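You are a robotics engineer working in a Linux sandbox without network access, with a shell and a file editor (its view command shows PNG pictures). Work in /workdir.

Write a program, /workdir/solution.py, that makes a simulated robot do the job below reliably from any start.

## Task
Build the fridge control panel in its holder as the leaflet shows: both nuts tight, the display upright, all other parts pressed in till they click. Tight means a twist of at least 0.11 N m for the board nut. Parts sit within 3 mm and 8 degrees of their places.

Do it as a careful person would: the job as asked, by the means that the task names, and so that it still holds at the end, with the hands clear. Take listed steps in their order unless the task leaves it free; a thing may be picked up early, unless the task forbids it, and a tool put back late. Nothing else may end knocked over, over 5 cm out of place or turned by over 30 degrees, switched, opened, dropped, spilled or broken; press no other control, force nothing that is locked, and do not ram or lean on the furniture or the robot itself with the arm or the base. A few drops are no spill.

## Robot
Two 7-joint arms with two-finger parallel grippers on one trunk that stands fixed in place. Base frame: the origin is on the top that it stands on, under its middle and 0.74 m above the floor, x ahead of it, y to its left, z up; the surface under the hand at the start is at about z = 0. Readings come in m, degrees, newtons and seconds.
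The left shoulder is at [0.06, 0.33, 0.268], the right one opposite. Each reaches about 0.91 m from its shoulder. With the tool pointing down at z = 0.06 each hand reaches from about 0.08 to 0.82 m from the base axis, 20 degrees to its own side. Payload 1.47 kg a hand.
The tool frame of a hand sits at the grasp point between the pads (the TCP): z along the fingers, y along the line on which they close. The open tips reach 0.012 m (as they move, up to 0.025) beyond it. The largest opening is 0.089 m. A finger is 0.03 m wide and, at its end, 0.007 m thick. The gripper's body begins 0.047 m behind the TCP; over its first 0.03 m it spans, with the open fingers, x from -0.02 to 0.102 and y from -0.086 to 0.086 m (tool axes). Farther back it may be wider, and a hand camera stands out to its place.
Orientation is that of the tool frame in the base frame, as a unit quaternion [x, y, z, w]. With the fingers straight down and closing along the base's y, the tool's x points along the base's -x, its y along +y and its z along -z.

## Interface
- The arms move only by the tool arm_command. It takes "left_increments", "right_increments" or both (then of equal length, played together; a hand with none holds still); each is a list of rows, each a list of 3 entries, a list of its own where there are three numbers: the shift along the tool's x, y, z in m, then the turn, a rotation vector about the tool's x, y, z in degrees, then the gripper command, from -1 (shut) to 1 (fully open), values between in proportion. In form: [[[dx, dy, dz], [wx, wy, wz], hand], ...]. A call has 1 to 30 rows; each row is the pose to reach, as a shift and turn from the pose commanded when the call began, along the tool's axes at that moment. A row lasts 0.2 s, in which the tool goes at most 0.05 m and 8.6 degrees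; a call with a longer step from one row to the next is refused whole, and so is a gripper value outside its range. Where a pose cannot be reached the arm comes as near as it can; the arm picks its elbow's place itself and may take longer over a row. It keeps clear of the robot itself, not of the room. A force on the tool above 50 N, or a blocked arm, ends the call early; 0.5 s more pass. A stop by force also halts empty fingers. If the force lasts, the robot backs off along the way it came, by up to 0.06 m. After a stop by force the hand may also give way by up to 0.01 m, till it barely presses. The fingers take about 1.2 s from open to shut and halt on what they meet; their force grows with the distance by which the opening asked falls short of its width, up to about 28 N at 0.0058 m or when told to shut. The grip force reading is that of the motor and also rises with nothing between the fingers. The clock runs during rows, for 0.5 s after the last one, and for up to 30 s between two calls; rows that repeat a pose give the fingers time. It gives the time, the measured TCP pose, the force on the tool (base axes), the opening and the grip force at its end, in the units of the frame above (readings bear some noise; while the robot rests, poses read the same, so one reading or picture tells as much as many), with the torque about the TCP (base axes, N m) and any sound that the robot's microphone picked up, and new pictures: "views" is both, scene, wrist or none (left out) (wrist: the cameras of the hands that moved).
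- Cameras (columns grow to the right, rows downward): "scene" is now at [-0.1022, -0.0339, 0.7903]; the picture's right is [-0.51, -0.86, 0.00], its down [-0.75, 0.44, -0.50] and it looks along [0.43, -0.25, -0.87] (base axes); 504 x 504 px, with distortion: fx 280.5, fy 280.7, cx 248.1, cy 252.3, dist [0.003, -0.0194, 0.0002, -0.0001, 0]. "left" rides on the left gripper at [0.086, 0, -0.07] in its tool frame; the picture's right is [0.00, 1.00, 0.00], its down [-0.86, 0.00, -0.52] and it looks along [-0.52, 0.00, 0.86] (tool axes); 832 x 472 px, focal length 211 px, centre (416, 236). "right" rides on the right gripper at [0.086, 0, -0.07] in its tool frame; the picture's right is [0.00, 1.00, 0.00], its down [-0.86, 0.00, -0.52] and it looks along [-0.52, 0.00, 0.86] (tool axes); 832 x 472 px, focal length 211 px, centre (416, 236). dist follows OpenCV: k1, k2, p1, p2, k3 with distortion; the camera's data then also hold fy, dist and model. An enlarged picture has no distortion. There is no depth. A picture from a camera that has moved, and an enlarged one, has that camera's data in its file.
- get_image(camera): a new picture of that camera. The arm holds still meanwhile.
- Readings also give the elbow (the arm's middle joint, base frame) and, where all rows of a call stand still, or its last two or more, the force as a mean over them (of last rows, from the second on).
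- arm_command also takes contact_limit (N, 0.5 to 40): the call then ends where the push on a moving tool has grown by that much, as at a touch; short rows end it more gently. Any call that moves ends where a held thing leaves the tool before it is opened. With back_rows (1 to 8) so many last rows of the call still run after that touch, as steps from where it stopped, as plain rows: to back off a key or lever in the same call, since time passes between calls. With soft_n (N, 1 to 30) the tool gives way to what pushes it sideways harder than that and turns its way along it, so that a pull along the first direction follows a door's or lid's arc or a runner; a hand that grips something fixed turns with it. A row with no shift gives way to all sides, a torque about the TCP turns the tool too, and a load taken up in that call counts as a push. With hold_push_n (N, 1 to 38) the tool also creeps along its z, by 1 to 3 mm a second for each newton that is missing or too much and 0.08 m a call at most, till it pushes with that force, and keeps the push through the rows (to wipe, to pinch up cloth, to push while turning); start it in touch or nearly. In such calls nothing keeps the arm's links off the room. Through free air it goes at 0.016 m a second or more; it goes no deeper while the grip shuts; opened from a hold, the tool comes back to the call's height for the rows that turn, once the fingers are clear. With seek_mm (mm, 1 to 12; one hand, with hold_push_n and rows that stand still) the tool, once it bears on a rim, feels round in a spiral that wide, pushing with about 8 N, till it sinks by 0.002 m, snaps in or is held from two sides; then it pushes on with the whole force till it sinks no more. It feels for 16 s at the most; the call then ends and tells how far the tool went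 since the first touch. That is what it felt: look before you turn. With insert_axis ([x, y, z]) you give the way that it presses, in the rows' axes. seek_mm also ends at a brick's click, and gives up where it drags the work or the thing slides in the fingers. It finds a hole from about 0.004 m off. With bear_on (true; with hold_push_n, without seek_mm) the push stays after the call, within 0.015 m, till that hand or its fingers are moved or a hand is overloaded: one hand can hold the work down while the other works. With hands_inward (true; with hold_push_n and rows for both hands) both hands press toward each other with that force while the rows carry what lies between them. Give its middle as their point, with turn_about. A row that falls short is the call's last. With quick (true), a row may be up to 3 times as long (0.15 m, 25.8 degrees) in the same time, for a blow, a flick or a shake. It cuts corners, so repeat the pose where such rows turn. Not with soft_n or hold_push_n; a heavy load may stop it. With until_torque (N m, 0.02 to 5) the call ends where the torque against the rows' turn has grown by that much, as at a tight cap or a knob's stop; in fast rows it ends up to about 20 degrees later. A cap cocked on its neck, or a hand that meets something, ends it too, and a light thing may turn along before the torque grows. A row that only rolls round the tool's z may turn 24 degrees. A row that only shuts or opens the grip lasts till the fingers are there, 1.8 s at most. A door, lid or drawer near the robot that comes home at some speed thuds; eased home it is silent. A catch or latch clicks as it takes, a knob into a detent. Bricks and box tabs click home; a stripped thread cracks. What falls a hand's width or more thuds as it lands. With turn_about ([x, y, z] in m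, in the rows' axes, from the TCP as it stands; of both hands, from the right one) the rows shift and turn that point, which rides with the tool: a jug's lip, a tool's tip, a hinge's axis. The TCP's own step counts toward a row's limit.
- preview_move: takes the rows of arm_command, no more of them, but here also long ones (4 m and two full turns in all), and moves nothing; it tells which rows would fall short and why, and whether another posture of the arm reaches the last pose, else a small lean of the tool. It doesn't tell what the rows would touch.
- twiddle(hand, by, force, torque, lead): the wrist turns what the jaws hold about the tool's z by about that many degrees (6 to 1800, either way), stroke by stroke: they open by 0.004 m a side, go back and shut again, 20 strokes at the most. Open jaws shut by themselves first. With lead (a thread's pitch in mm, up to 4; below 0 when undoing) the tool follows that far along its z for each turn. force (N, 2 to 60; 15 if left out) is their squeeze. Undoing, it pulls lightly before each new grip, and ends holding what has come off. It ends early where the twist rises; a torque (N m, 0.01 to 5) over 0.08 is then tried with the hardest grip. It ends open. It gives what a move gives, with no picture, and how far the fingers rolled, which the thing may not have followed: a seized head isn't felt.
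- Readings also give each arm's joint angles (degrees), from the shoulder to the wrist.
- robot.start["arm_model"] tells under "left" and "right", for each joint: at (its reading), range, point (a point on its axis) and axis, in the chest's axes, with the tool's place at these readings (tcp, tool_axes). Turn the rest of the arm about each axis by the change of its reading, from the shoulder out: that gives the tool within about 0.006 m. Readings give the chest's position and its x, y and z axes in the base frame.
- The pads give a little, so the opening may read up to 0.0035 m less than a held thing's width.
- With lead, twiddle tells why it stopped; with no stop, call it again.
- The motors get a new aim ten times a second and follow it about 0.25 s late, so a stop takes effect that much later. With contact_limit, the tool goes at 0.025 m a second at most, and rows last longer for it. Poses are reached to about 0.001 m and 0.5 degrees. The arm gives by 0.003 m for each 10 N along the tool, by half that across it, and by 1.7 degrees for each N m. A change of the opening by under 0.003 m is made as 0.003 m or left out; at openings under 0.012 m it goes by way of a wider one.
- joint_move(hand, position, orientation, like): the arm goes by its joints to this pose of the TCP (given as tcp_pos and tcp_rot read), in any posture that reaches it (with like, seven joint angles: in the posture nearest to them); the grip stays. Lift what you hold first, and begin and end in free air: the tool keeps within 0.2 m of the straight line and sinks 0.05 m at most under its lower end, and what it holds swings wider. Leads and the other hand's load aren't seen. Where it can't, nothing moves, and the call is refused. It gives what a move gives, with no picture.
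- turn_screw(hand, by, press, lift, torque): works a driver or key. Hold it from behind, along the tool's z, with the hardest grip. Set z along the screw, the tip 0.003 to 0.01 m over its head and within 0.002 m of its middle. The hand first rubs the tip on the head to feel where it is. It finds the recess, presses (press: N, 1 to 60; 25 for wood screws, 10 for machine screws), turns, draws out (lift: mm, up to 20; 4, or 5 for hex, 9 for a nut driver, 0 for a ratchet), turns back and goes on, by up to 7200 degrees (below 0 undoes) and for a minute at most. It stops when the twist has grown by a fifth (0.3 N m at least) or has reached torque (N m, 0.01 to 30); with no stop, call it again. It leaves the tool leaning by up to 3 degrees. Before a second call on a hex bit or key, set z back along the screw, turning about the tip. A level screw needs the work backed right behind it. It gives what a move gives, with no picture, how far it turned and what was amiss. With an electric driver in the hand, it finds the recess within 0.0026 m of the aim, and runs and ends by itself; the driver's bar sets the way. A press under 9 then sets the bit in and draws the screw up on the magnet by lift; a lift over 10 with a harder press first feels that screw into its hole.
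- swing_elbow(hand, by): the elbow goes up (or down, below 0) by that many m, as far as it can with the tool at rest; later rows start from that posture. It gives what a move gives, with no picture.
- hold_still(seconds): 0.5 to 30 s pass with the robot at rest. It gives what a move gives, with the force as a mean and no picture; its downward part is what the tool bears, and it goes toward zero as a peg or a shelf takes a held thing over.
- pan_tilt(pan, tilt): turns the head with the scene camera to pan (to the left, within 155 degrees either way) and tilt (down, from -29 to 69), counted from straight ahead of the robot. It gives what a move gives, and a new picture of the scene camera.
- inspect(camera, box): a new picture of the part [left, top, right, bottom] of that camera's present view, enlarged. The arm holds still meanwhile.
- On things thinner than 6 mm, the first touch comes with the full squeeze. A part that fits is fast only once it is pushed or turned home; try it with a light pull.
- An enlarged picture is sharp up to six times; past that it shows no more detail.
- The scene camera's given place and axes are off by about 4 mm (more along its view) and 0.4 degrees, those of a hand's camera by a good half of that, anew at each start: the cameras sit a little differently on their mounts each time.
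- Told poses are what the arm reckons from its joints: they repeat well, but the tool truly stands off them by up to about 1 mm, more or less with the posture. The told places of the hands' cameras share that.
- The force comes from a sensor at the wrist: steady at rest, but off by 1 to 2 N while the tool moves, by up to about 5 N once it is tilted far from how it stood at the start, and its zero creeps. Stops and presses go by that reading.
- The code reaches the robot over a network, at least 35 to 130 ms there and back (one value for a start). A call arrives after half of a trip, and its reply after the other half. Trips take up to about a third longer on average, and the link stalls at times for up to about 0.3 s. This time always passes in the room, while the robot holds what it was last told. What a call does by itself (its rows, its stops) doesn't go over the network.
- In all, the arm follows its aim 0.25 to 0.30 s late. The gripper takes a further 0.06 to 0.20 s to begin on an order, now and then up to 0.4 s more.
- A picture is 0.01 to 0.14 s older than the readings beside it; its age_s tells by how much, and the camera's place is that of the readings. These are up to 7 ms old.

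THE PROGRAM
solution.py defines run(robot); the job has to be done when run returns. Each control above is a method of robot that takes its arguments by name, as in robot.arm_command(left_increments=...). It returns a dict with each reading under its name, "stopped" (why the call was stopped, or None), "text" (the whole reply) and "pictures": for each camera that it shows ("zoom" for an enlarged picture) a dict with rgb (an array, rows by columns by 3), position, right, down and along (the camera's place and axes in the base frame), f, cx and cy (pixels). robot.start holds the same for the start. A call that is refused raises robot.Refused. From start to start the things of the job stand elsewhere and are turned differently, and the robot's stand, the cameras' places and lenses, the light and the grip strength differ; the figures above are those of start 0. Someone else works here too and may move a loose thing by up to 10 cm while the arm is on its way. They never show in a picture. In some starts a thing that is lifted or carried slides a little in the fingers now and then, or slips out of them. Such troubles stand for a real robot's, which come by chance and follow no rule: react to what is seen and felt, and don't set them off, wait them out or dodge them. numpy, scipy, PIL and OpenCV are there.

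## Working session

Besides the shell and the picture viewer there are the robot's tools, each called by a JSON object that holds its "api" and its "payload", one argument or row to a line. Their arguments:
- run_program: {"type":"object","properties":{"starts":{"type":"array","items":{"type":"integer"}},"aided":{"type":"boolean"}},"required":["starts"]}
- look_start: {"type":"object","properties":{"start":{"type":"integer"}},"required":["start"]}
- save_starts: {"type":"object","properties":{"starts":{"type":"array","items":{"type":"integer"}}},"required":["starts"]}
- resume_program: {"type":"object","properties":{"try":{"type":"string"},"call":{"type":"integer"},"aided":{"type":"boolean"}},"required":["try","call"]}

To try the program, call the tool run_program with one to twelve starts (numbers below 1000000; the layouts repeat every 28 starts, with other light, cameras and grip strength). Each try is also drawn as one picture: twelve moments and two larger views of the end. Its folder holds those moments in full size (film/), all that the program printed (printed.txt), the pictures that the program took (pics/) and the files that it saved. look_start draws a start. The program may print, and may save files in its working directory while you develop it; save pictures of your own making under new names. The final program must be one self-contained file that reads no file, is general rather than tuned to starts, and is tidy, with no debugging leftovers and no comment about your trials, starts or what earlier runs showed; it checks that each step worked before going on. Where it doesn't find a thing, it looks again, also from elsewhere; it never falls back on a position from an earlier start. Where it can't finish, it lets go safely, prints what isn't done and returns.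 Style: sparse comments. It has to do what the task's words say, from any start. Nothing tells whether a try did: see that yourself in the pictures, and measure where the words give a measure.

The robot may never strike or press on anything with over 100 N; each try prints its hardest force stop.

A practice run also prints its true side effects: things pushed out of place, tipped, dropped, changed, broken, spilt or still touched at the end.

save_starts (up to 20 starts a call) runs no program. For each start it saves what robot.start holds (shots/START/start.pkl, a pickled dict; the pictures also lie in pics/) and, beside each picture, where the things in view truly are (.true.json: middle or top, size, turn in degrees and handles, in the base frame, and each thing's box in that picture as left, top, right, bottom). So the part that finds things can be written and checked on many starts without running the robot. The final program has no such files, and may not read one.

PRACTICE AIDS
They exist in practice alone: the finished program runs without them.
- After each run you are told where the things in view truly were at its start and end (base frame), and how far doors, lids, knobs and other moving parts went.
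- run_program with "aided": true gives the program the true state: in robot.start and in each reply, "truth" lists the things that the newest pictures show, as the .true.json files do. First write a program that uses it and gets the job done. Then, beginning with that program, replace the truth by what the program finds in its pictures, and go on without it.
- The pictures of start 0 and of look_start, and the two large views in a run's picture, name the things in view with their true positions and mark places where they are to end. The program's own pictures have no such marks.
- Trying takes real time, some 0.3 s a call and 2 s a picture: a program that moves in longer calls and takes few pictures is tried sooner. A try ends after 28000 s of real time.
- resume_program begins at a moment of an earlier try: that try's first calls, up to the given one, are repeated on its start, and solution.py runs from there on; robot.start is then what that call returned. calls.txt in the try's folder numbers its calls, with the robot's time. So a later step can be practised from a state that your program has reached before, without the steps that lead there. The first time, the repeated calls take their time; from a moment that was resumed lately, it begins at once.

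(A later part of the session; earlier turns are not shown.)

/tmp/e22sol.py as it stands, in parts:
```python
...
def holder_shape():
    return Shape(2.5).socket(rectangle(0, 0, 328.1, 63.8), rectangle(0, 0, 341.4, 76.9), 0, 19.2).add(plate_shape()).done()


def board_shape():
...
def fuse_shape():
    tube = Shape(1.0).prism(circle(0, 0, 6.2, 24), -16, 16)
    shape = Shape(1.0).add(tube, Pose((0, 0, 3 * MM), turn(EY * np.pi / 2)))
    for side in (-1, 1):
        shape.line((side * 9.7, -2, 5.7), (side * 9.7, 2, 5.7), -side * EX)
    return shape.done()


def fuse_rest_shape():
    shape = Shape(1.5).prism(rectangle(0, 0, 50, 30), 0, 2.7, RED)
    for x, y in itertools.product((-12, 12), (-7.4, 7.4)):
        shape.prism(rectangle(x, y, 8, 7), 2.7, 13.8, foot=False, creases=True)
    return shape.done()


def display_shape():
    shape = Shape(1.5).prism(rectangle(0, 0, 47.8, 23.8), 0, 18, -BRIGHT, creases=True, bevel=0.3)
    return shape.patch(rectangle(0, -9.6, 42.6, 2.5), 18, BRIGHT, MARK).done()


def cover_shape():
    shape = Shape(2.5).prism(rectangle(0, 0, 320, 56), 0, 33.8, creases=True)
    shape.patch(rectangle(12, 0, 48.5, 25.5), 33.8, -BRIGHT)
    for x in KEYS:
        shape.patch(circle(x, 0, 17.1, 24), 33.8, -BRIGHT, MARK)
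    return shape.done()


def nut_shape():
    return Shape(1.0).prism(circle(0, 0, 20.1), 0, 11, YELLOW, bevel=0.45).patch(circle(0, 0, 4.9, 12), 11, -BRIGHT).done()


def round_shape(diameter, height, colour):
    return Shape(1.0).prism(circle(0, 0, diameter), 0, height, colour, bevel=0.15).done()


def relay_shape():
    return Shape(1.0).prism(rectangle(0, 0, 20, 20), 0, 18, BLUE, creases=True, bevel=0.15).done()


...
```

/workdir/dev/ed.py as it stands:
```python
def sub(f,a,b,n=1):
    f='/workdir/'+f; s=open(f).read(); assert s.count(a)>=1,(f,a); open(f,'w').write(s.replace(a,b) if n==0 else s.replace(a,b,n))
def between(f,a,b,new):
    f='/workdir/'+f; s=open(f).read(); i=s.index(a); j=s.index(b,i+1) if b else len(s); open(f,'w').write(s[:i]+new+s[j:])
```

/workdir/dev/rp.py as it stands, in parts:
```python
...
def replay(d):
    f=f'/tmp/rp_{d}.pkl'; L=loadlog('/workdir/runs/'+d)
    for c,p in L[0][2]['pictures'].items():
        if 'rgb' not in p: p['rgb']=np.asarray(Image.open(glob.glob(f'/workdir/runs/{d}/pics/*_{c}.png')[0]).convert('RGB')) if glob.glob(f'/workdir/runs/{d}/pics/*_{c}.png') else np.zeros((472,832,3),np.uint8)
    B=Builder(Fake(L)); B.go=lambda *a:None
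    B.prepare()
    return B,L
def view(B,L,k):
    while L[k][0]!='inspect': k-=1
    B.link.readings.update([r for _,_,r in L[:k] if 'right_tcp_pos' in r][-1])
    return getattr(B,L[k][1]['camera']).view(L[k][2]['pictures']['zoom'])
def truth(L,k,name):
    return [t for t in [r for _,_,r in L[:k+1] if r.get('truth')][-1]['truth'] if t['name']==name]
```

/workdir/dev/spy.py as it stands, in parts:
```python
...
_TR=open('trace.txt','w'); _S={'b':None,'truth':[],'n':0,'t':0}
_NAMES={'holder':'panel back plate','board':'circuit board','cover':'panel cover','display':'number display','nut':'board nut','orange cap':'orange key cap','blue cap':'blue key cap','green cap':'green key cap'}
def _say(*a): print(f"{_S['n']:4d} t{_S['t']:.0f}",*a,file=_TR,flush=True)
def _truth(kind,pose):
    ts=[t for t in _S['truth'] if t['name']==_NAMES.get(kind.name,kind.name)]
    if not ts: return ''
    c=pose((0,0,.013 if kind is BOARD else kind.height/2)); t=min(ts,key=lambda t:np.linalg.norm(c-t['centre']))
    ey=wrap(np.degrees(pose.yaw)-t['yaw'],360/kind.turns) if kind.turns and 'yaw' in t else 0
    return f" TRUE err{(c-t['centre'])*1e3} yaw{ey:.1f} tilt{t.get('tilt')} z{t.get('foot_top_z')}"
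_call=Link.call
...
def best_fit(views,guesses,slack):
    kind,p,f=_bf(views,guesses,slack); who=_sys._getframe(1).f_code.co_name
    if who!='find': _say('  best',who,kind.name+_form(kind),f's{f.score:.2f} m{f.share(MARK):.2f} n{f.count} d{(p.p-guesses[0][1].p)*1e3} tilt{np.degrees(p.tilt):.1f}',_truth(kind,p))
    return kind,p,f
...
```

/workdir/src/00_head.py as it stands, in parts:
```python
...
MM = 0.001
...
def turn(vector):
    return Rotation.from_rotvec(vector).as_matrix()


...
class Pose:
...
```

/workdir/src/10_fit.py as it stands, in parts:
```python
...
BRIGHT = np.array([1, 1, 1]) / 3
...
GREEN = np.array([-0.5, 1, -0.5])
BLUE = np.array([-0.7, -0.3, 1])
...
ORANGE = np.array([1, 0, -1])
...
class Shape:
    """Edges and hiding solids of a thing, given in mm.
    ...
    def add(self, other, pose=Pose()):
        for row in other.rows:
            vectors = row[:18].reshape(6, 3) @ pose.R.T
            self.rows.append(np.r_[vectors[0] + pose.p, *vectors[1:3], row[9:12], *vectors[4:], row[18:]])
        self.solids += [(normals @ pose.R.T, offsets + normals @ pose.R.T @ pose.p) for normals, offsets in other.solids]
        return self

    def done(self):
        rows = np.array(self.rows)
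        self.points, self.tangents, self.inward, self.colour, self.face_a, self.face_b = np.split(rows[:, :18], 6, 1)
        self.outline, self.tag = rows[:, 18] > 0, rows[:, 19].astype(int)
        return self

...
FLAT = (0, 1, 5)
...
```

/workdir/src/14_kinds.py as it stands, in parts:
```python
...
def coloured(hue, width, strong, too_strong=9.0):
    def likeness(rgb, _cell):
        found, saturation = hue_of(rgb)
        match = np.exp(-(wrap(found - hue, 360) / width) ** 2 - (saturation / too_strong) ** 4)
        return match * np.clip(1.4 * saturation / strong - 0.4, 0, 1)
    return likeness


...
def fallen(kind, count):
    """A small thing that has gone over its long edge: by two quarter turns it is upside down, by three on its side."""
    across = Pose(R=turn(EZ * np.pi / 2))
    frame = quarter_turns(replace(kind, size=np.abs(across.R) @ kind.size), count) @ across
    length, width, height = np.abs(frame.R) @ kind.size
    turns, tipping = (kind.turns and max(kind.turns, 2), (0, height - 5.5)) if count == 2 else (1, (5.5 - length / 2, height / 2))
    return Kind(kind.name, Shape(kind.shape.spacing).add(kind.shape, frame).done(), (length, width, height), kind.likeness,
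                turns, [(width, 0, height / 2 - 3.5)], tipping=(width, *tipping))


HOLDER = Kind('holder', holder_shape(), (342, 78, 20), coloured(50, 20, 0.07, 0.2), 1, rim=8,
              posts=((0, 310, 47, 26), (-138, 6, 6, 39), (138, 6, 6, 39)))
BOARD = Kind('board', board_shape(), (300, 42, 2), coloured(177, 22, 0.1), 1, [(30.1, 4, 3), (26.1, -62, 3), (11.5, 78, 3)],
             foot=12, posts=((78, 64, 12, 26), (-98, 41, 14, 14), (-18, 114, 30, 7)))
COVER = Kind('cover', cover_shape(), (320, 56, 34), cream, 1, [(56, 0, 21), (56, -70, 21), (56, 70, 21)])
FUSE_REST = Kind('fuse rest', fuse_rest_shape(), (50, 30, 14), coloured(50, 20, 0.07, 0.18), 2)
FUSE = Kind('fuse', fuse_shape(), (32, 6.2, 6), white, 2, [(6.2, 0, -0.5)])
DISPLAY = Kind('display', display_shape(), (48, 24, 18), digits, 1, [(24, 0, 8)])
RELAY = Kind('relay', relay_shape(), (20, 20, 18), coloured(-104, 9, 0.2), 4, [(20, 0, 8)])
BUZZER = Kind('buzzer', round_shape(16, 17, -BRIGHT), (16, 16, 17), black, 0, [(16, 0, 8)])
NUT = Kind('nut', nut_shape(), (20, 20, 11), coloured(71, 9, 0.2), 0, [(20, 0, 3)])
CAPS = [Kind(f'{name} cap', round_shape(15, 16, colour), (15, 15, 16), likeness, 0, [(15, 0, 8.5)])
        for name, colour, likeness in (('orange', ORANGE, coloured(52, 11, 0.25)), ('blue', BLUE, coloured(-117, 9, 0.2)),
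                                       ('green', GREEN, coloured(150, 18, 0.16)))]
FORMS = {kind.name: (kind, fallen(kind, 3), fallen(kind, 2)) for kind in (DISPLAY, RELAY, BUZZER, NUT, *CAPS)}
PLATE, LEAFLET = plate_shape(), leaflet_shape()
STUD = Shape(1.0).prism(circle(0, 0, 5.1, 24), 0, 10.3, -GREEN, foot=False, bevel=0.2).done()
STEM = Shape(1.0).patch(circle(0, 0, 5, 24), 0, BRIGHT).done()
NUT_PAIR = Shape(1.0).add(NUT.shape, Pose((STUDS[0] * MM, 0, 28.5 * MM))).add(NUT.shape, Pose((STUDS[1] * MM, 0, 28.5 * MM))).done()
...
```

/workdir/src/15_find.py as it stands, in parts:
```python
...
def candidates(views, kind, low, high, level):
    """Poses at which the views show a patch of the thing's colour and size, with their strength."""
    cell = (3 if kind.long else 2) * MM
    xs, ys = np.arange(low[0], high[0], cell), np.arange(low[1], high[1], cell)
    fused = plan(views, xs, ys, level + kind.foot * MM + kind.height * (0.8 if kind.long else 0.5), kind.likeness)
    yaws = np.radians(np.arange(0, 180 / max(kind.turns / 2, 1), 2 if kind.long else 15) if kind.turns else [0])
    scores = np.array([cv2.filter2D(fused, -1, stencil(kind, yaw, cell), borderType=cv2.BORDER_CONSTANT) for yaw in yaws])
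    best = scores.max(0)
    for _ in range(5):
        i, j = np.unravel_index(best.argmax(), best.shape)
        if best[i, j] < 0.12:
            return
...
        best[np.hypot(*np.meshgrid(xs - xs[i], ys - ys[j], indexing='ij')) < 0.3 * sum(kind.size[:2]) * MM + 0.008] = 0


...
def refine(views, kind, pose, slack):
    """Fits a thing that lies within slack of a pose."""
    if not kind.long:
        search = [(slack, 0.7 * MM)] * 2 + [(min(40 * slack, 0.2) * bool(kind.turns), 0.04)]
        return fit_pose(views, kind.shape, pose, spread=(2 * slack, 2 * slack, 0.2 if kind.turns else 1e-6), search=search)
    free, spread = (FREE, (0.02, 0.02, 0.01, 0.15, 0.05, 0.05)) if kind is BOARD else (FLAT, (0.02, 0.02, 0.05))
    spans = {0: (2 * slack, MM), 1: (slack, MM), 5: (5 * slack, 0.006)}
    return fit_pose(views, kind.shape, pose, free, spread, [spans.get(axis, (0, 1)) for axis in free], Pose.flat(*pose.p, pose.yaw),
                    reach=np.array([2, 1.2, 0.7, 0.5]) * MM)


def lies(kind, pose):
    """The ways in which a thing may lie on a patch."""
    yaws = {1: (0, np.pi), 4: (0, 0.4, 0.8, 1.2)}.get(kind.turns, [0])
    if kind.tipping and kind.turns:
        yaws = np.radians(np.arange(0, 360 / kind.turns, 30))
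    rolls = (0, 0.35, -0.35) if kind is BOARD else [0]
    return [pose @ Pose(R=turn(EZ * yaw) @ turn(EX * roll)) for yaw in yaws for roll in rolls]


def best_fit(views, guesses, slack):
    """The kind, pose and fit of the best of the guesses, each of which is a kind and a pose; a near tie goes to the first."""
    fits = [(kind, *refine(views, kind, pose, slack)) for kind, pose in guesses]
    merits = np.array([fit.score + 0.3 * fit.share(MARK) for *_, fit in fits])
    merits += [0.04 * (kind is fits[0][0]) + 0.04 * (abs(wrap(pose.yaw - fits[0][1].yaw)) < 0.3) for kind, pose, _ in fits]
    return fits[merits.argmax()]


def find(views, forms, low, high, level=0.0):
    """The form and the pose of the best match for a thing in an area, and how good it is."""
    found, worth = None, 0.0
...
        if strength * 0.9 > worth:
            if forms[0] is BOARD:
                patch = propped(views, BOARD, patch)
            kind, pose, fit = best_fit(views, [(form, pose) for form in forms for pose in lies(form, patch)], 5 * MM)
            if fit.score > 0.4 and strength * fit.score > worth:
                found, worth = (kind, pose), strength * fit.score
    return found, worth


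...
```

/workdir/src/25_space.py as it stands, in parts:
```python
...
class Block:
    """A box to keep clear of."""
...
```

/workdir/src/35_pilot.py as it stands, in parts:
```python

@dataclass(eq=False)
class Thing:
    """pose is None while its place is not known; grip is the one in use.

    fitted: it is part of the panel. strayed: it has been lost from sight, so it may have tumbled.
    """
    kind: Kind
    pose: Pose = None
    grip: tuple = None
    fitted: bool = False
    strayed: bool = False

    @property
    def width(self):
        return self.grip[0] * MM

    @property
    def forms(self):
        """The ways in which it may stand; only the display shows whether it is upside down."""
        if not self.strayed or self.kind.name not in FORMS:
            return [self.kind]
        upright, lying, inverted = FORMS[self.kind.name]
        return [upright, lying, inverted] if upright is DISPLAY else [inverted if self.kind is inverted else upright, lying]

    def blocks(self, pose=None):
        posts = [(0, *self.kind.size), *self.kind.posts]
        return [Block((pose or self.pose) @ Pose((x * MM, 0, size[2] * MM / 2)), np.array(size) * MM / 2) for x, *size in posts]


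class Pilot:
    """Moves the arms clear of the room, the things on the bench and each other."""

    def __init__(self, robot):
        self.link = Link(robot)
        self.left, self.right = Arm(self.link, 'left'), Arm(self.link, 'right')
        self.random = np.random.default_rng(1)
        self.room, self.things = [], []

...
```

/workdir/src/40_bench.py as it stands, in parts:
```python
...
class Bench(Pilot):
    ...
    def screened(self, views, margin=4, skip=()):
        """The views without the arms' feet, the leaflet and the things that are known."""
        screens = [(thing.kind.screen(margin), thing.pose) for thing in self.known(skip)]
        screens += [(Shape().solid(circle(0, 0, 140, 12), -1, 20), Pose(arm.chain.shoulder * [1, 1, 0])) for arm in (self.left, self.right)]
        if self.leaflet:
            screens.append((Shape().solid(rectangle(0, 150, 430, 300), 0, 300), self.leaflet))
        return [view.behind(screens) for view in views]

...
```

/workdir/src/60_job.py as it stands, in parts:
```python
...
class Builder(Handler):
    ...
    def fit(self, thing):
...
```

View /tmp/s.png

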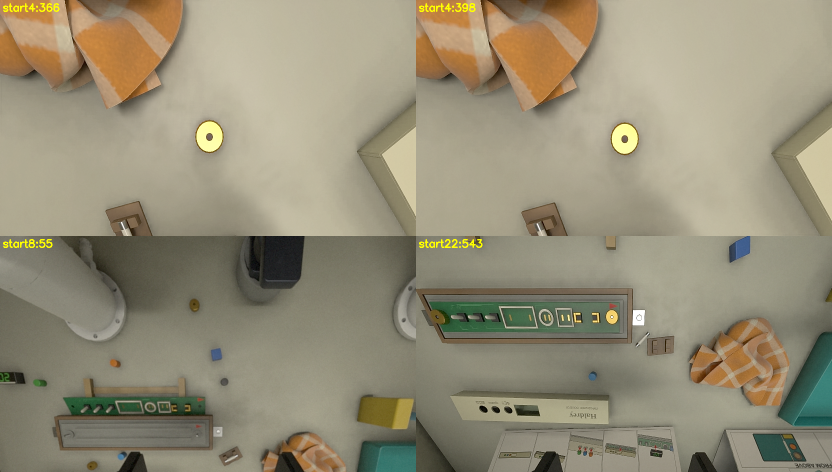

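```bash
cd /workdir; python - <<'E'
import sys; sys.path.insert(0,'dev')
from ed import *
f='src/14_kinds.py'
between(f,"@dataclass(eq=False)\nclass Kind:","    @property\n    def long",'''@dataclass(frozen=True)
class Grip:
    """The width between the pads, their place along a thing and the height of their tips, in mm.

    heading: 0 across the thing, 90 from end to end. spare: by how much the fingers open wider.
    levels: the hand stays upright, and a thing that lies aslant turns level between the pads.
    """
    width: float
    along: float
    tip: float
    heading: float = 0
    spare: float = 13
    levels: bool = False


@dataclass(eq=False)
class Kind:
    """A sort of thing; all lengths are in mm.

    turns: in how many ways it looks the same, 0 if round. rim: the wall of a hollow thing.
    propped: it may lie on something, aslant. boxes: their place along it and size, if one box is too coarse.
    tipping: the grip by which a thing that has fallen over is given a quarter turn.
    """
    name: str
    shape: Shape
    size: tuple
    likeness: object
    turns: int = 0
    grips: list = ()
    rim: float = 0.0
    propped: bool = False
    boxes: tuple = ()
    tipping: Grip = None

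''')
sub(f,'''    return Kind(kind.name, Shape(kind.shape.spacing).add(kind.shape, frame).done(), (length, width, height), kind.likeness,
                turns, [(width, 0, height / 2 - 3.5)], tipping=(width, *tipping))
''','''    return Kind(kind.name, Shape(kind.shape.spacing).add(kind.shape, frame).done(), (length, width, height), kind.likeness,
                turns, [Grip(width, 0, height / 2 - 3.5), Grip(length, 0, height / 2 - 3.5, 90)], tipping=Grip(width, *tipping))
''')
between(f,"HOLDER = Kind(","PLATE, LEAFLET",'''HOLDER = Kind('holder', holder_shape(), (342, 78, 20), coloured(50, 20, 0.07, 0.2), 1, rim=8,
              boxes=((0, 342, 78, 20), (0, 310, 47, 26), (0, 380, 22, 5), (-138, 6, 6, 39), (138, 6, 6, 39)))
BOARD = Kind('board', board_shape(), (300, 42, 2), coloured(177, 22, 0.1), 1,
             [Grip(30.1, 4, 3), Grip(26.1, -62, 3), Grip(11.5, 78, 3), Grip(5, 52, 12, levels=True), Grip(5, 104, 12, levels=True)],
             propped=True, boxes=((0, 300, 42, 2), (78, 64, 12, 26), (-98, 41, 14, 14), (-18, 114, 30, 7)))
COVER = Kind('cover', cover_shape(), (320, 56, 34), cream, 1, [Grip(56, along, 21) for along in (0, -70, 70)])
FUSE_REST = Kind('fuse rest', fuse_rest_shape(), (50, 30, 14), coloured(50, 20, 0.07, 0.18), 2, boxes=((0, 50, 30, 3), (0, 32, 22, 14)))
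FUSE = Kind('fuse', fuse_shape(), (32, 6.2, 6), white, 2, [Grip(6.2, 0, -0.5), Grip(32, 0, -0.5, 90)])
DISPLAY = Kind('display', display_shape(), (48, 24, 18), digits, 1, [Grip(24, 0, 8), Grip(48, 0, 8, 90)])
RELAY = Kind('relay', relay_shape(), (20, 20, 18), coloured(-104, 9, 0.2), 4, [Grip(20, 0, 8)])
BUZZER = Kind('buzzer', round_shape(16, 17, -BRIGHT), (16, 16, 17), black, 0, [Grip(16, 0, 8)])
NUT = Kind('nut', nut_shape(), (20, 20, 11), coloured(71, 9, 0.2), 0, [Grip(20, 0, 3)])
CAPS = [Kind(f'{name} cap', round_shape(15, 16, colour), (15, 15, 16), likeness, 0, [Grip(15, 0, 8.5)])
        for name, colour, likeness in (('orange', ORANGE, coloured(52, 11, 0.25)), ('blue', BLUE, coloured(-117, 9, 0.2)),
                                       ('green', GREEN, coloured(150, 18, 0.16)))]
FORMS = {kind.name: (kind, fallen(kind, 3), fallen(kind, 2)) for kind in (DISPLAY, RELAY, BUZZER, NUT, *CAPS)}
PROPPED_COVER = replace(COVER, propped=True)
''')
f='src/15_find.py'
sub(f,"level + kind.foot * MM + kind.height","level + 0.012 * kind.propped + kind.height")
sub(f,"if kind is BOARD else (FLAT,","if kind.propped else (FLAT,")
sub(f,"(0, 0.35, -0.35) if kind is BOARD else","(0, 0.35, -0.35) if kind.propped else")
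sub(f,'''            if forms[0] is BOARD:
                patch = propped(views, BOARD, patch)''','''            if forms[0].propped:
                patch = propped(views, forms[0], patch)''')
f='src/35_pilot.py'
sub(f,"    grip: tuple = None","    grip: Grip = None")
sub(f,'''        return self.grip[0] * MM
''','''        return self.grip.width * MM

    @property
    def opening(self):
        return self.width + self.grip.spare * MM
''')
sub(f,'''        if not self.strayed or self.kind.name not in FORMS:
''','''        if self.strayed and self.kind is COVER:
            return [PROPPED_COVER]
        if not self.strayed or self.kind.name not in FORMS:
''')
between(f,"    def blocks(self, pose=None):","class Pilot:",'''    def blocks(self):
        boxes = self.kind.boxes or [(0, *self.kind.size)]
        return [Block(self.pose @ Pose((x * MM, 0, size[2] * MM / 2)), np.array(size) * MM / 2) for x, *size in boxes]


''')
E
grep -n "blocks(" src/*.py | grep -v "blocks()"; cat > dev/f6.py <<'E'
from rp import *
import time
def ev(run,a,b,name,thing):
    B,L=replay(run); ks=[k for k in range(a,b+1) if L[k][0]=='inspect' and L[k][1]['box']==L[b][1]['box']]
    vs=[view(B,L,k) for k in ks]; t=truth(L,b,name)[0]; print(run,ks,t['centre'],t['tilt'],t['foot_top_z'])
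    kind=BOARD; vs=B.screened(vs,skip=B.things)
    for n in range(2,len(vs)+1):
      for patch,st in candidates(vs[:n],kind,*B.area,0):
        t0=time.time(); p=propped(vs[:n],kind,patch); _,q,fit=best_fit(vs[:n],[(kind,x) for x in lies(kind,p)],5*MM)
        print(n,patch.p,f'{st:.2f}',p.p,f'{np.degrees(p.tilt):.1f}',q.p,f'{np.degrees(q.tilt):.1f} s{fit.score:.2f} {time.time()-t0:.1f}s'); break
ev('028_start1',81,92,'circuit board',0); ev('028_start8',46,55,'circuit board',0)
E
python dev/f6.py
```

```text
src/35_pilot.py:33:    def blocks(self):
028_start1 [88, 92] [0.314, -0.164, 0.039] 0 [0.026, 0.052]
2 [ 0.318 -0.165  0.   ] 0.58 [ 0.3171 -0.1665  0.0163] 2.9 [ 0.3156 -0.1672  0.018 ] 3.3 s0.69 1.7s
028_start8 [51, 55] [0.26, -0.26, 0.02] 24 [0.0, 0.041]
2 [ 0.252 -0.261  0.   ] 0.53 [ 0.2533 -0.2593  0.0053] 0.9 [ 0.2539 -0.2602  0.0084] 23.9 s0.79 1.9s
```

```bash
cd /workdir && wc -l src/* && cat src/00_head* src/14_kinds* src/15_find*
```

```text
   90 src/00_head.py
  323 src/10_fit.py
  111 src/12_shapes.py
  127 src/14_kinds.py
  146 src/15_find.py
   94 src/20_kinematics.py
  186 src/25_space.py
  145 src/30_arm.py
   95 src/35_pilot.py
  172 src/40_bench.py
  272 src/50_handling.py
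  267 src/60_job.py
 2028 total
"""Builds the fridge control panel: board, nuts, fuse, buzzer, relay, display, cover, key caps."""
import contextlib
import copy
import itertools
from dataclasses import dataclass, replace

import cv2
import numpy as np
from scipy.optimize import minimize
from scipy.sparse.csgraph import dijkstra
from scipy.spatial.transform import Rotation

MM = 0.001
EX, EY, EZ = np.eye(3)


class Trouble(Exception):
    """A step did not work; it may be tried again."""


class Refusal(Trouble):
    """The robot did not take a call."""


class NoWay(Trouble):
    """An arm cannot get to a place."""


class Misfit(Trouble):
    """A part does not go home."""


class GiveUp(Exception):
    """The job cannot be finished."""


# ---------------------------------------------------------------- geometry

def turn(vector):
    return Rotation.from_rotvec(vector).as_matrix()


def turn_vector(matrix):
    return Rotation.from_matrix(matrix).as_rotvec()


def unit(vector):
    return vector / np.linalg.norm(vector, axis=-1, keepdims=True)


def wrap(angle, period=2 * np.pi):
    return (angle + period / 2) % period - period / 2


class Pose:
    def __init__(self, p=(0, 0, 0), R=None):
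        self.p = np.array(p, float)
        self.R = np.eye(3) if R is None else np.array(R, float)

    @staticmethod
    def flat(x, y, z, yaw):
        return Pose((x, y, z), turn(EZ * yaw))

    def __matmul__(self, other):
        return Pose(self.p + self.R @ other.p, self.R @ other.R)

    def __call__(self, points):
        return np.asarray(points) @ self.R.T + self.p

    def inv(self):
        return Pose(-self.R.T @ self.p, self.R.T)

    def shifted(self, by):
        return Pose(self.p + by, self.R)

    def nudged(self, step):
        return Pose(self.p + step[:3], turn(step[3:6]) @ self.R)

    def step_to(self, other):
        return np.r_[other.p - self.p, turn_vector(other.R @ self.R.T)]

    @property
    def yaw(self):
        return np.arctan2(self.R[1, 0], self.R[0, 0])

    @property
    def tilt(self):
        return np.arccos(np.clip(self.R[2, 2], -1, 1))




def hue_of(rgb):
    """Hue in degrees from red toward yellow, and saturation."""
    red, green, blue = np.moveaxis(rgb / (rgb.sum(-1, keepdims=True) + 15), -1, 0)
    across, along = (red + green) / 2 - blue, 0.866 * (red - green)
    return np.degrees(np.arctan2(across, along)), np.hypot(across, along)


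def coloured(hue, width, strong, too_strong=9.0):
    def likeness(rgb, _cell):
        found, saturation = hue_of(rgb)
        match = np.exp(-(wrap(found - hue, 360) / width) ** 2 - (saturation / too_strong) ** 4)
        return match * np.clip(1.4 * saturation / strong - 0.4, 0, 1)
    return likeness


def black(rgb, cell):
    light = rgb.mean(2) + 5
    around = cv2.morphologyEx(light, cv2.MORPH_CLOSE, np.ones((int(0.02 / cell) * 2 + 1,) * 2))
    return np.clip(np.log(around / light) / 0.7 - 0.15, 0, 1) * np.clip(2 - hue_of(rgb)[1] / 0.09, 0, 1)


def cream(rgb, _cell):
    hue, saturation = hue_of(rgb)
    return np.clip(saturation * np.sin(np.radians(hue)) / 0.035, -1, 1.3) * np.exp(-(saturation / 0.08) ** 4)


def digits(rgb, cell):
    dark = black(rgb, cell)
    return np.minimum(dark + 2 * cv2.blur(dark, (9, 9)) * coloured(140, 30, 0.08)(rgb, cell), 1)


def white(rgb, _cell):
    light = rgb.mean(2) + 5
    around = cv2.morphologyEx(light, cv2.MORPH_OPEN, np.ones((7, 7)))
    return np.clip(np.log(light / around) / 0.3, 0, 1) * np.clip(2 - hue_of(rgb)[1] / 0.04, 0, 1)


@dataclass(frozen=True)
class Grip:
    """The width between the pads, their place along a thing and the height of their tips, in mm.

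    heading: 0 across the thing, 90 from end to end. spare: by how much the fingers open wider.
    levels: the hand stays upright, and a thing that lies aslant turns level between the pads.
    """
    width: float
    along: float
    tip: float
    heading: float = 0
    spare: float = 13
    levels: bool = False


@dataclass(eq=False)
class Kind:
    """A sort of thing; all lengths are in mm.

    turns: in how many ways it looks the same, 0 if round. rim: the wall of a hollow thing.
    propped: it may lie on something, aslant. boxes: their place along it and size, if one box is too coarse.
    tipping: the grip by which a thing that has fallen over is given a quarter turn.
    """
    name: str
    shape: Shape
    size: tuple
    likeness: object
    turns: int = 0
    grips: list = ()
    rim: float = 0.0
    propped: bool = False
    boxes: tuple = ()
    tipping: Grip = None

    @property
    def long(self):
        return self.size[0] > 100

    @property
    def height(self):
        return self.size[2] * MM

    def corners(self, more=0.0):
        length, width = np.array(self.size[:2]) * MM / 2 + more
        return np.array(list(itertools.product((-length, length), (-width, width), (0, self.height))))

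    def screen(self, more):
        return Shape().solid(rectangle(0, 0, self.size[0] + 2 * more, self.size[1] + 2 * more), -1, self.size[2] + more / 2)


def quarter_turns(kind, count):
    """How a thing stands on the bench after quarter turns, each of which takes its +x side down."""
    R = turn(EY * count * np.pi / 2)
    return Pose(EZ * (np.abs(R[2]) @ kind.size) * MM / 2, R) @ Pose(-EZ * kind.height / 2)


def fallen(kind, count):
    """A small thing that has gone over its long edge: by two quarter turns it is upside down, by three on its side."""
    across = Pose(R=turn(EZ * np.pi / 2))
    frame = quarter_turns(replace(kind, size=np.abs(across.R) @ kind.size), count) @ across
    length, width, height = np.abs(frame.R) @ kind.size
    turns, tipping = (kind.turns and max(kind.turns, 2), (0, height - 5.5)) if count == 2 else (1, (5.5 - length / 2, height / 2))
    return Kind(kind.name, Shape(kind.shape.spacing).add(kind.shape, frame).done(), (length, width, height), kind.likeness,
                turns, [Grip(width, 0, height / 2 - 3.5), Grip(length, 0, height / 2 - 3.5, 90)], tipping=Grip(width, *tipping))


HOLDER = Kind('holder', holder_shape(), (342, 78, 20), coloured(50, 20, 0.07, 0.2), 1, rim=8,
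              boxes=((0, 342, 78, 20), (0, 310, 47, 26), (0, 380, 22, 5), (-138, 6, 6, 39), (138, 6, 6, 39)))
BOARD = Kind('board', board_shape(), (300, 42, 2), coloured(177, 22, 0.1), 1,
             [Grip(30.1, 4, 3), Grip(26.1, -62, 3), Grip(11.5, 78, 3), Grip(5, 52, 12, levels=True), Grip(5, 104, 12, levels=True)],
             propped=True, boxes=((0, 300, 42, 2), (78, 64, 12, 26), (-98, 41, 14, 14), (-18, 114, 30, 7)))
COVER = Kind('cover', cover_shape(), (320, 56, 34), cream, 1, [Grip(56, along, 21) for along in (0, -70, 70)])
FUSE_REST = Kind('fuse rest', fuse_rest_shape(), (50, 30, 14), coloured(50, 20, 0.07, 0.18), 2, boxes=((0, 50, 30, 3), (0, 32, 22, 14)))
FUSE = Kind('fuse', fuse_shape(), (32, 6.2, 6), white, 2, [Grip(6.2, 0, -0.5), Grip(32, 0, -0.5, 90)])
DISPLAY = Kind('display', display_shape(), (48, 24, 18), digits, 1, [Grip(24, 0, 8), Grip(48, 0, 8, 90)])
RELAY = Kind('relay', relay_shape(), (20, 20, 18), coloured(-104, 9, 0.2), 4, [Grip(20, 0, 8)])
BUZZER = Kind('buzzer', round_shape(16, 17, -BRIGHT), (16, 16, 17), black, 0, [Grip(16, 0, 8)])
NUT = Kind('nut', nut_shape(), (20, 20, 11), coloured(71, 9, 0.2), 0, [Grip(20, 0, 3)])
CAPS = [Kind(f'{name} cap', round_shape(15, 16, colour), (15, 15, 16), likeness, 0, [Grip(15, 0, 8.5)])
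        for name, colour, likeness in (('orange', ORANGE, coloured(52, 11, 0.25)), ('blue', BLUE, coloured(-117, 9, 0.2)),
                                       ('green', GREEN, coloured(150, 18, 0.16)))]
FORMS = {kind.name: (kind, fallen(kind, 3), fallen(kind, 2)) for kind in (DISPLAY, RELAY, BUZZER, NUT, *CAPS)}
PROPPED_COVER = replace(COVER, propped=True)
PLATE, LEAFLET = plate_shape(), leaflet_shape()
STUD = Shape(1.0).prism(circle(0, 0, 5.1, 24), 0, 10.3, -GREEN, foot=False, bevel=0.2).done()
STEM = Shape(1.0).patch(circle(0, 0, 5, 24), 0, BRIGHT).done()
NUT_PAIR = Shape(1.0).add(NUT.shape, Pose((STUDS[0] * MM, 0, 28.5 * MM))).add(NUT.shape, Pose((STUDS[1] * MM, 0, 28.5 * MM))).done()
HALF_TURN = Pose(R=turn(EZ * np.pi))


# ---------------------------------------------------------------- finding things on the bench

def ground(xs, ys, z):
    return np.stack([*np.meshgrid(xs, ys, indexing='ij'), np.full((len(xs), len(ys)), z)], -1)


def bench_tint(view, wall):
    points = ground(np.arange(0.1, 0.5, 0.005), np.arange(wall + 0.03, wall + 0.65, 0.005), 0)
    return grey_tint(view.sample(view.project(points))[view.shows(points)])


def find_wall(view):
    """The y of the foot of the wall on the right: a long straight step from light to dark."""
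    ys = np.arange(-0.3, -0.95, -0.002)
    points = ground(np.arange(0, 0.56, 0.01), ys, 0)
    light, seen = np.log(view.sample(view.project(points)).mean(2) + 8), view.shows(points)
    seen = seen[:, :-5] & seen[:, 5:]
    votes = (np.clip((light[:, :-5] - light[:, 5:]) / 0.2, 0, 1) * seen).sum(0)
    long = np.flatnonzero(votes > np.maximum(0.8 * seen.sum(0), 24))
    return ys[long[0]] - 0.012 if len(long) else None


def find_leaflet(views, holder):
    """The foot of the leaflet, which stands behind the holder."""
    search = [(0.021, 0.003), (0.045, 0.003), (0.14, 0.02)]
    fits = [fit_pose(views, LEAFLET, Pose.flat(holder.p[0] + x, holder.p[1] + y, 0, -np.pi / 2), spread=(0.05, 0.1, 0.2),
                     search=search, reach=(3 * MM, 2 * MM))
            for x in (0.18, 0.22, 0.26) for y in (-0.085, 0, 0.085)]
    pose, fit = max(fits, key=lambda found: found[1].score)
    return pose if fit.score > 0.3 else None


def plan(views, xs, ys, z, measure, frame=Pose()):
    """A measure of the colours on a level plane of a frame, as a mean over the views that see each spot."""
    points = frame(ground(xs, ys, z))
    total, weights = np.zeros((2, len(xs), len(ys)), np.float32)
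    for view in views:
        weight = cv2.resize(view.shows(points[::3, ::3]).astype(np.float32), (len(ys), len(xs)))
        weight /= ((points - view.camera.p) ** 2).sum(-1) ** 2
        total += weight * measure(view.sample(view.project(points)), xs[1] - xs[0])
        weights += weight
    return total / (weights + 1e-6)


def stencil(kind, yaw, cell):
    """Positive on a thing's footprint, negative round it."""
    half = np.array(kind.size[:2]) / 2
    span = int((np.hypot(*half) + 14) * MM / cell)
    local = ground(*[np.arange(-span, span + 1) * cell / MM] * 2, 0) @ turn(EZ * yaw)
    beyond = (np.abs(local[..., :2]) - half).max(-1) if kind.turns else np.linalg.norm(local, axis=-1) - half[0]
    core = (beyond < 0) & (beyond > -(kind.rim or 99))
    ring = ((beyond > 5) & (beyond < 12)) | ((kind.rim > 0) & (beyond < -kind.rim - 6))
    return (core / core.sum() - ring / ring.sum()).astype(np.float32)


def candidates(views, kind, low, high, level):
    """Poses at which the views show a patch of the thing's colour and size, with their strength."""
    cell = (3 if kind.long else 2) * MM
    xs, ys = np.arange(low[0], high[0], cell), np.arange(low[1], high[1], cell)
    fused = plan(views, xs, ys, level + 0.012 * kind.propped + kind.height * (0.8 if kind.long else 0.5), kind.likeness)
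    yaws = np.radians(np.arange(0, 180 / max(kind.turns / 2, 1), 2 if kind.long else 15) if kind.turns else [0])
    scores = np.array([cv2.filter2D(fused, -1, stencil(kind, yaw, cell), borderType=cv2.BORDER_CONSTANT) for yaw in yaws])
    best = scores.max(0)
    for _ in range(5):
        i, j = np.unravel_index(best.argmax(), best.shape)
        if best[i, j] < 0.12:
            return
        yield Pose.flat(xs[i], ys[j], level, yaws[scores[:, i, j].argmax()]), best[i, j]
        best[np.hypot(*np.meshgrid(xs - xs[i], ys - ys[j], indexing='ij')) < 0.3 * sum(kind.size[:2]) * MM + 0.008] = 0


def propped(views, kind, pose):
    """Lifts and pitches a long thing till its colour matches in all views."""
    weights = stencil(kind, 0, 3 * MM)
    xs, used = (np.arange(len(weights)) - len(weights) // 2) * 3 * MM, weights.any(0)

    def posed(x):
        return pose @ Pose(x[:3] * 0.012, turn(EZ * x[3] * 0.07) @ turn(EY * x[4] * 0.07))

    def mismatch(x):
        return -(plan(views, xs, xs[used], kind.height, kind.likeness, posed(x)) * weights[:, used]).sum()

    simplex = np.vstack([np.zeros(5), np.eye(5)]) + [0, 0, 1, 0, 0]
    return posed(minimize(mismatch, simplex[0], method='Nelder-Mead', options={'initial_simplex': simplex, 'xatol': 0.03}).x)


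def refine(views, kind, pose, slack):
    """Fits a thing that lies within slack of a pose."""
    if not kind.long:
        search = [(slack, 0.7 * MM)] * 2 + [(min(40 * slack, 0.2) * bool(kind.turns), 0.04)]
        return fit_pose(views, kind.shape, pose, spread=(2 * slack, 2 * slack, 0.2 if kind.turns else 1e-6), search=search)
    free, spread = (FREE, (0.02, 0.02, 0.01, 0.15, 0.05, 0.05)) if kind.propped else (FLAT, (0.02, 0.02, 0.05))
    spans = {0: (2 * slack, MM), 1: (slack, MM), 5: (5 * slack, 0.006)}
    return fit_pose(views, kind.shape, pose, free, spread, [spans.get(axis, (0, 1)) for axis in free], Pose.flat(*pose.p, pose.yaw),
                    reach=np.array([2, 1.2, 0.7, 0.5]) * MM)


def lies(kind, pose):
    """The ways in which a thing may lie on a patch."""
    yaws = {1: (0, np.pi), 4: (0, 0.4, 0.8, 1.2)}.get(kind.turns, [0])
    if kind.tipping and kind.turns:
        yaws = np.radians(np.arange(0, 360 / kind.turns, 30))
    rolls = (0, 0.35, -0.35) if kind.propped else [0]
    return [pose @ Pose(R=turn(EZ * yaw) @ turn(EX * roll)) for yaw in yaws for roll in rolls]


def best_fit(views, guesses, slack):
    """The kind, pose and fit of the best of the guesses, each of which is a kind and a pose; a near tie goes to the first."""
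    fits = [(kind, *refine(views, kind, pose, slack)) for kind, pose in guesses]
    merits = np.array([fit.score + 0.3 * fit.share(MARK) for *_, fit in fits])
    merits += [0.04 * (kind is fits[0][0]) + 0.04 * (abs(wrap(pose.yaw - fits[0][1].yaw)) < 0.3) for kind, pose, _ in fits]
    return fits[merits.argmax()]


def find(views, forms, low, high, level=0.0):
    """The form and the pose of the best match for a thing in an area, and how good it is."""
    found, worth = None, 0.0
    for patch, strength in candidates(views, forms[0], low, high, level):
        if strength * 0.9 > worth:
            if forms[0].propped:
                patch = propped(views, forms[0], patch)
            kind, pose, fit = best_fit(views, [(form, pose) for form in forms for pose in lies(form, patch)], 5 * MM)
            if fit.score > 0.4 and strength * fit.score > worth:
                found, worth = (kind, pose), strength * fit.score
    return found, worth


class Clutter:
    """How far each spot of the bench is from anything that does not look like bare bench."""
    CELL = 3 * MM

    def __init__(self, views, low, high):
        def odd(rgb, _cell):
            light = np.log(rgb.mean(2) + 10)
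            return np.clip(np.maximum(hue_of(rgb)[1] / 0.04, np.abs(light - cv2.blur(light, (7, 7))) / 0.07) - 1, 0, 1)

        self.low = np.array(low)
        share = plan(views, np.arange(low[0], high[0], self.CELL), np.arange(low[1], high[1], self.CELL), 0.004, odd)
        taken = cv2.morphologyEx((share > 0.45).astype(np.uint8), cv2.MORPH_OPEN, np.ones((2, 2)))
        self.gaps = cv2.distanceTransform(1 - taken, cv2.DIST_L2, 5) * self.CELL

    def gap(self, points):
        cells = np.clip(np.rint((points[..., :2] - self.low) / self.CELL).astype(int), 0, np.subtract(self.gaps.shape, 1))
        return self.gaps[cells[..., 0], cells[..., 1]]
```

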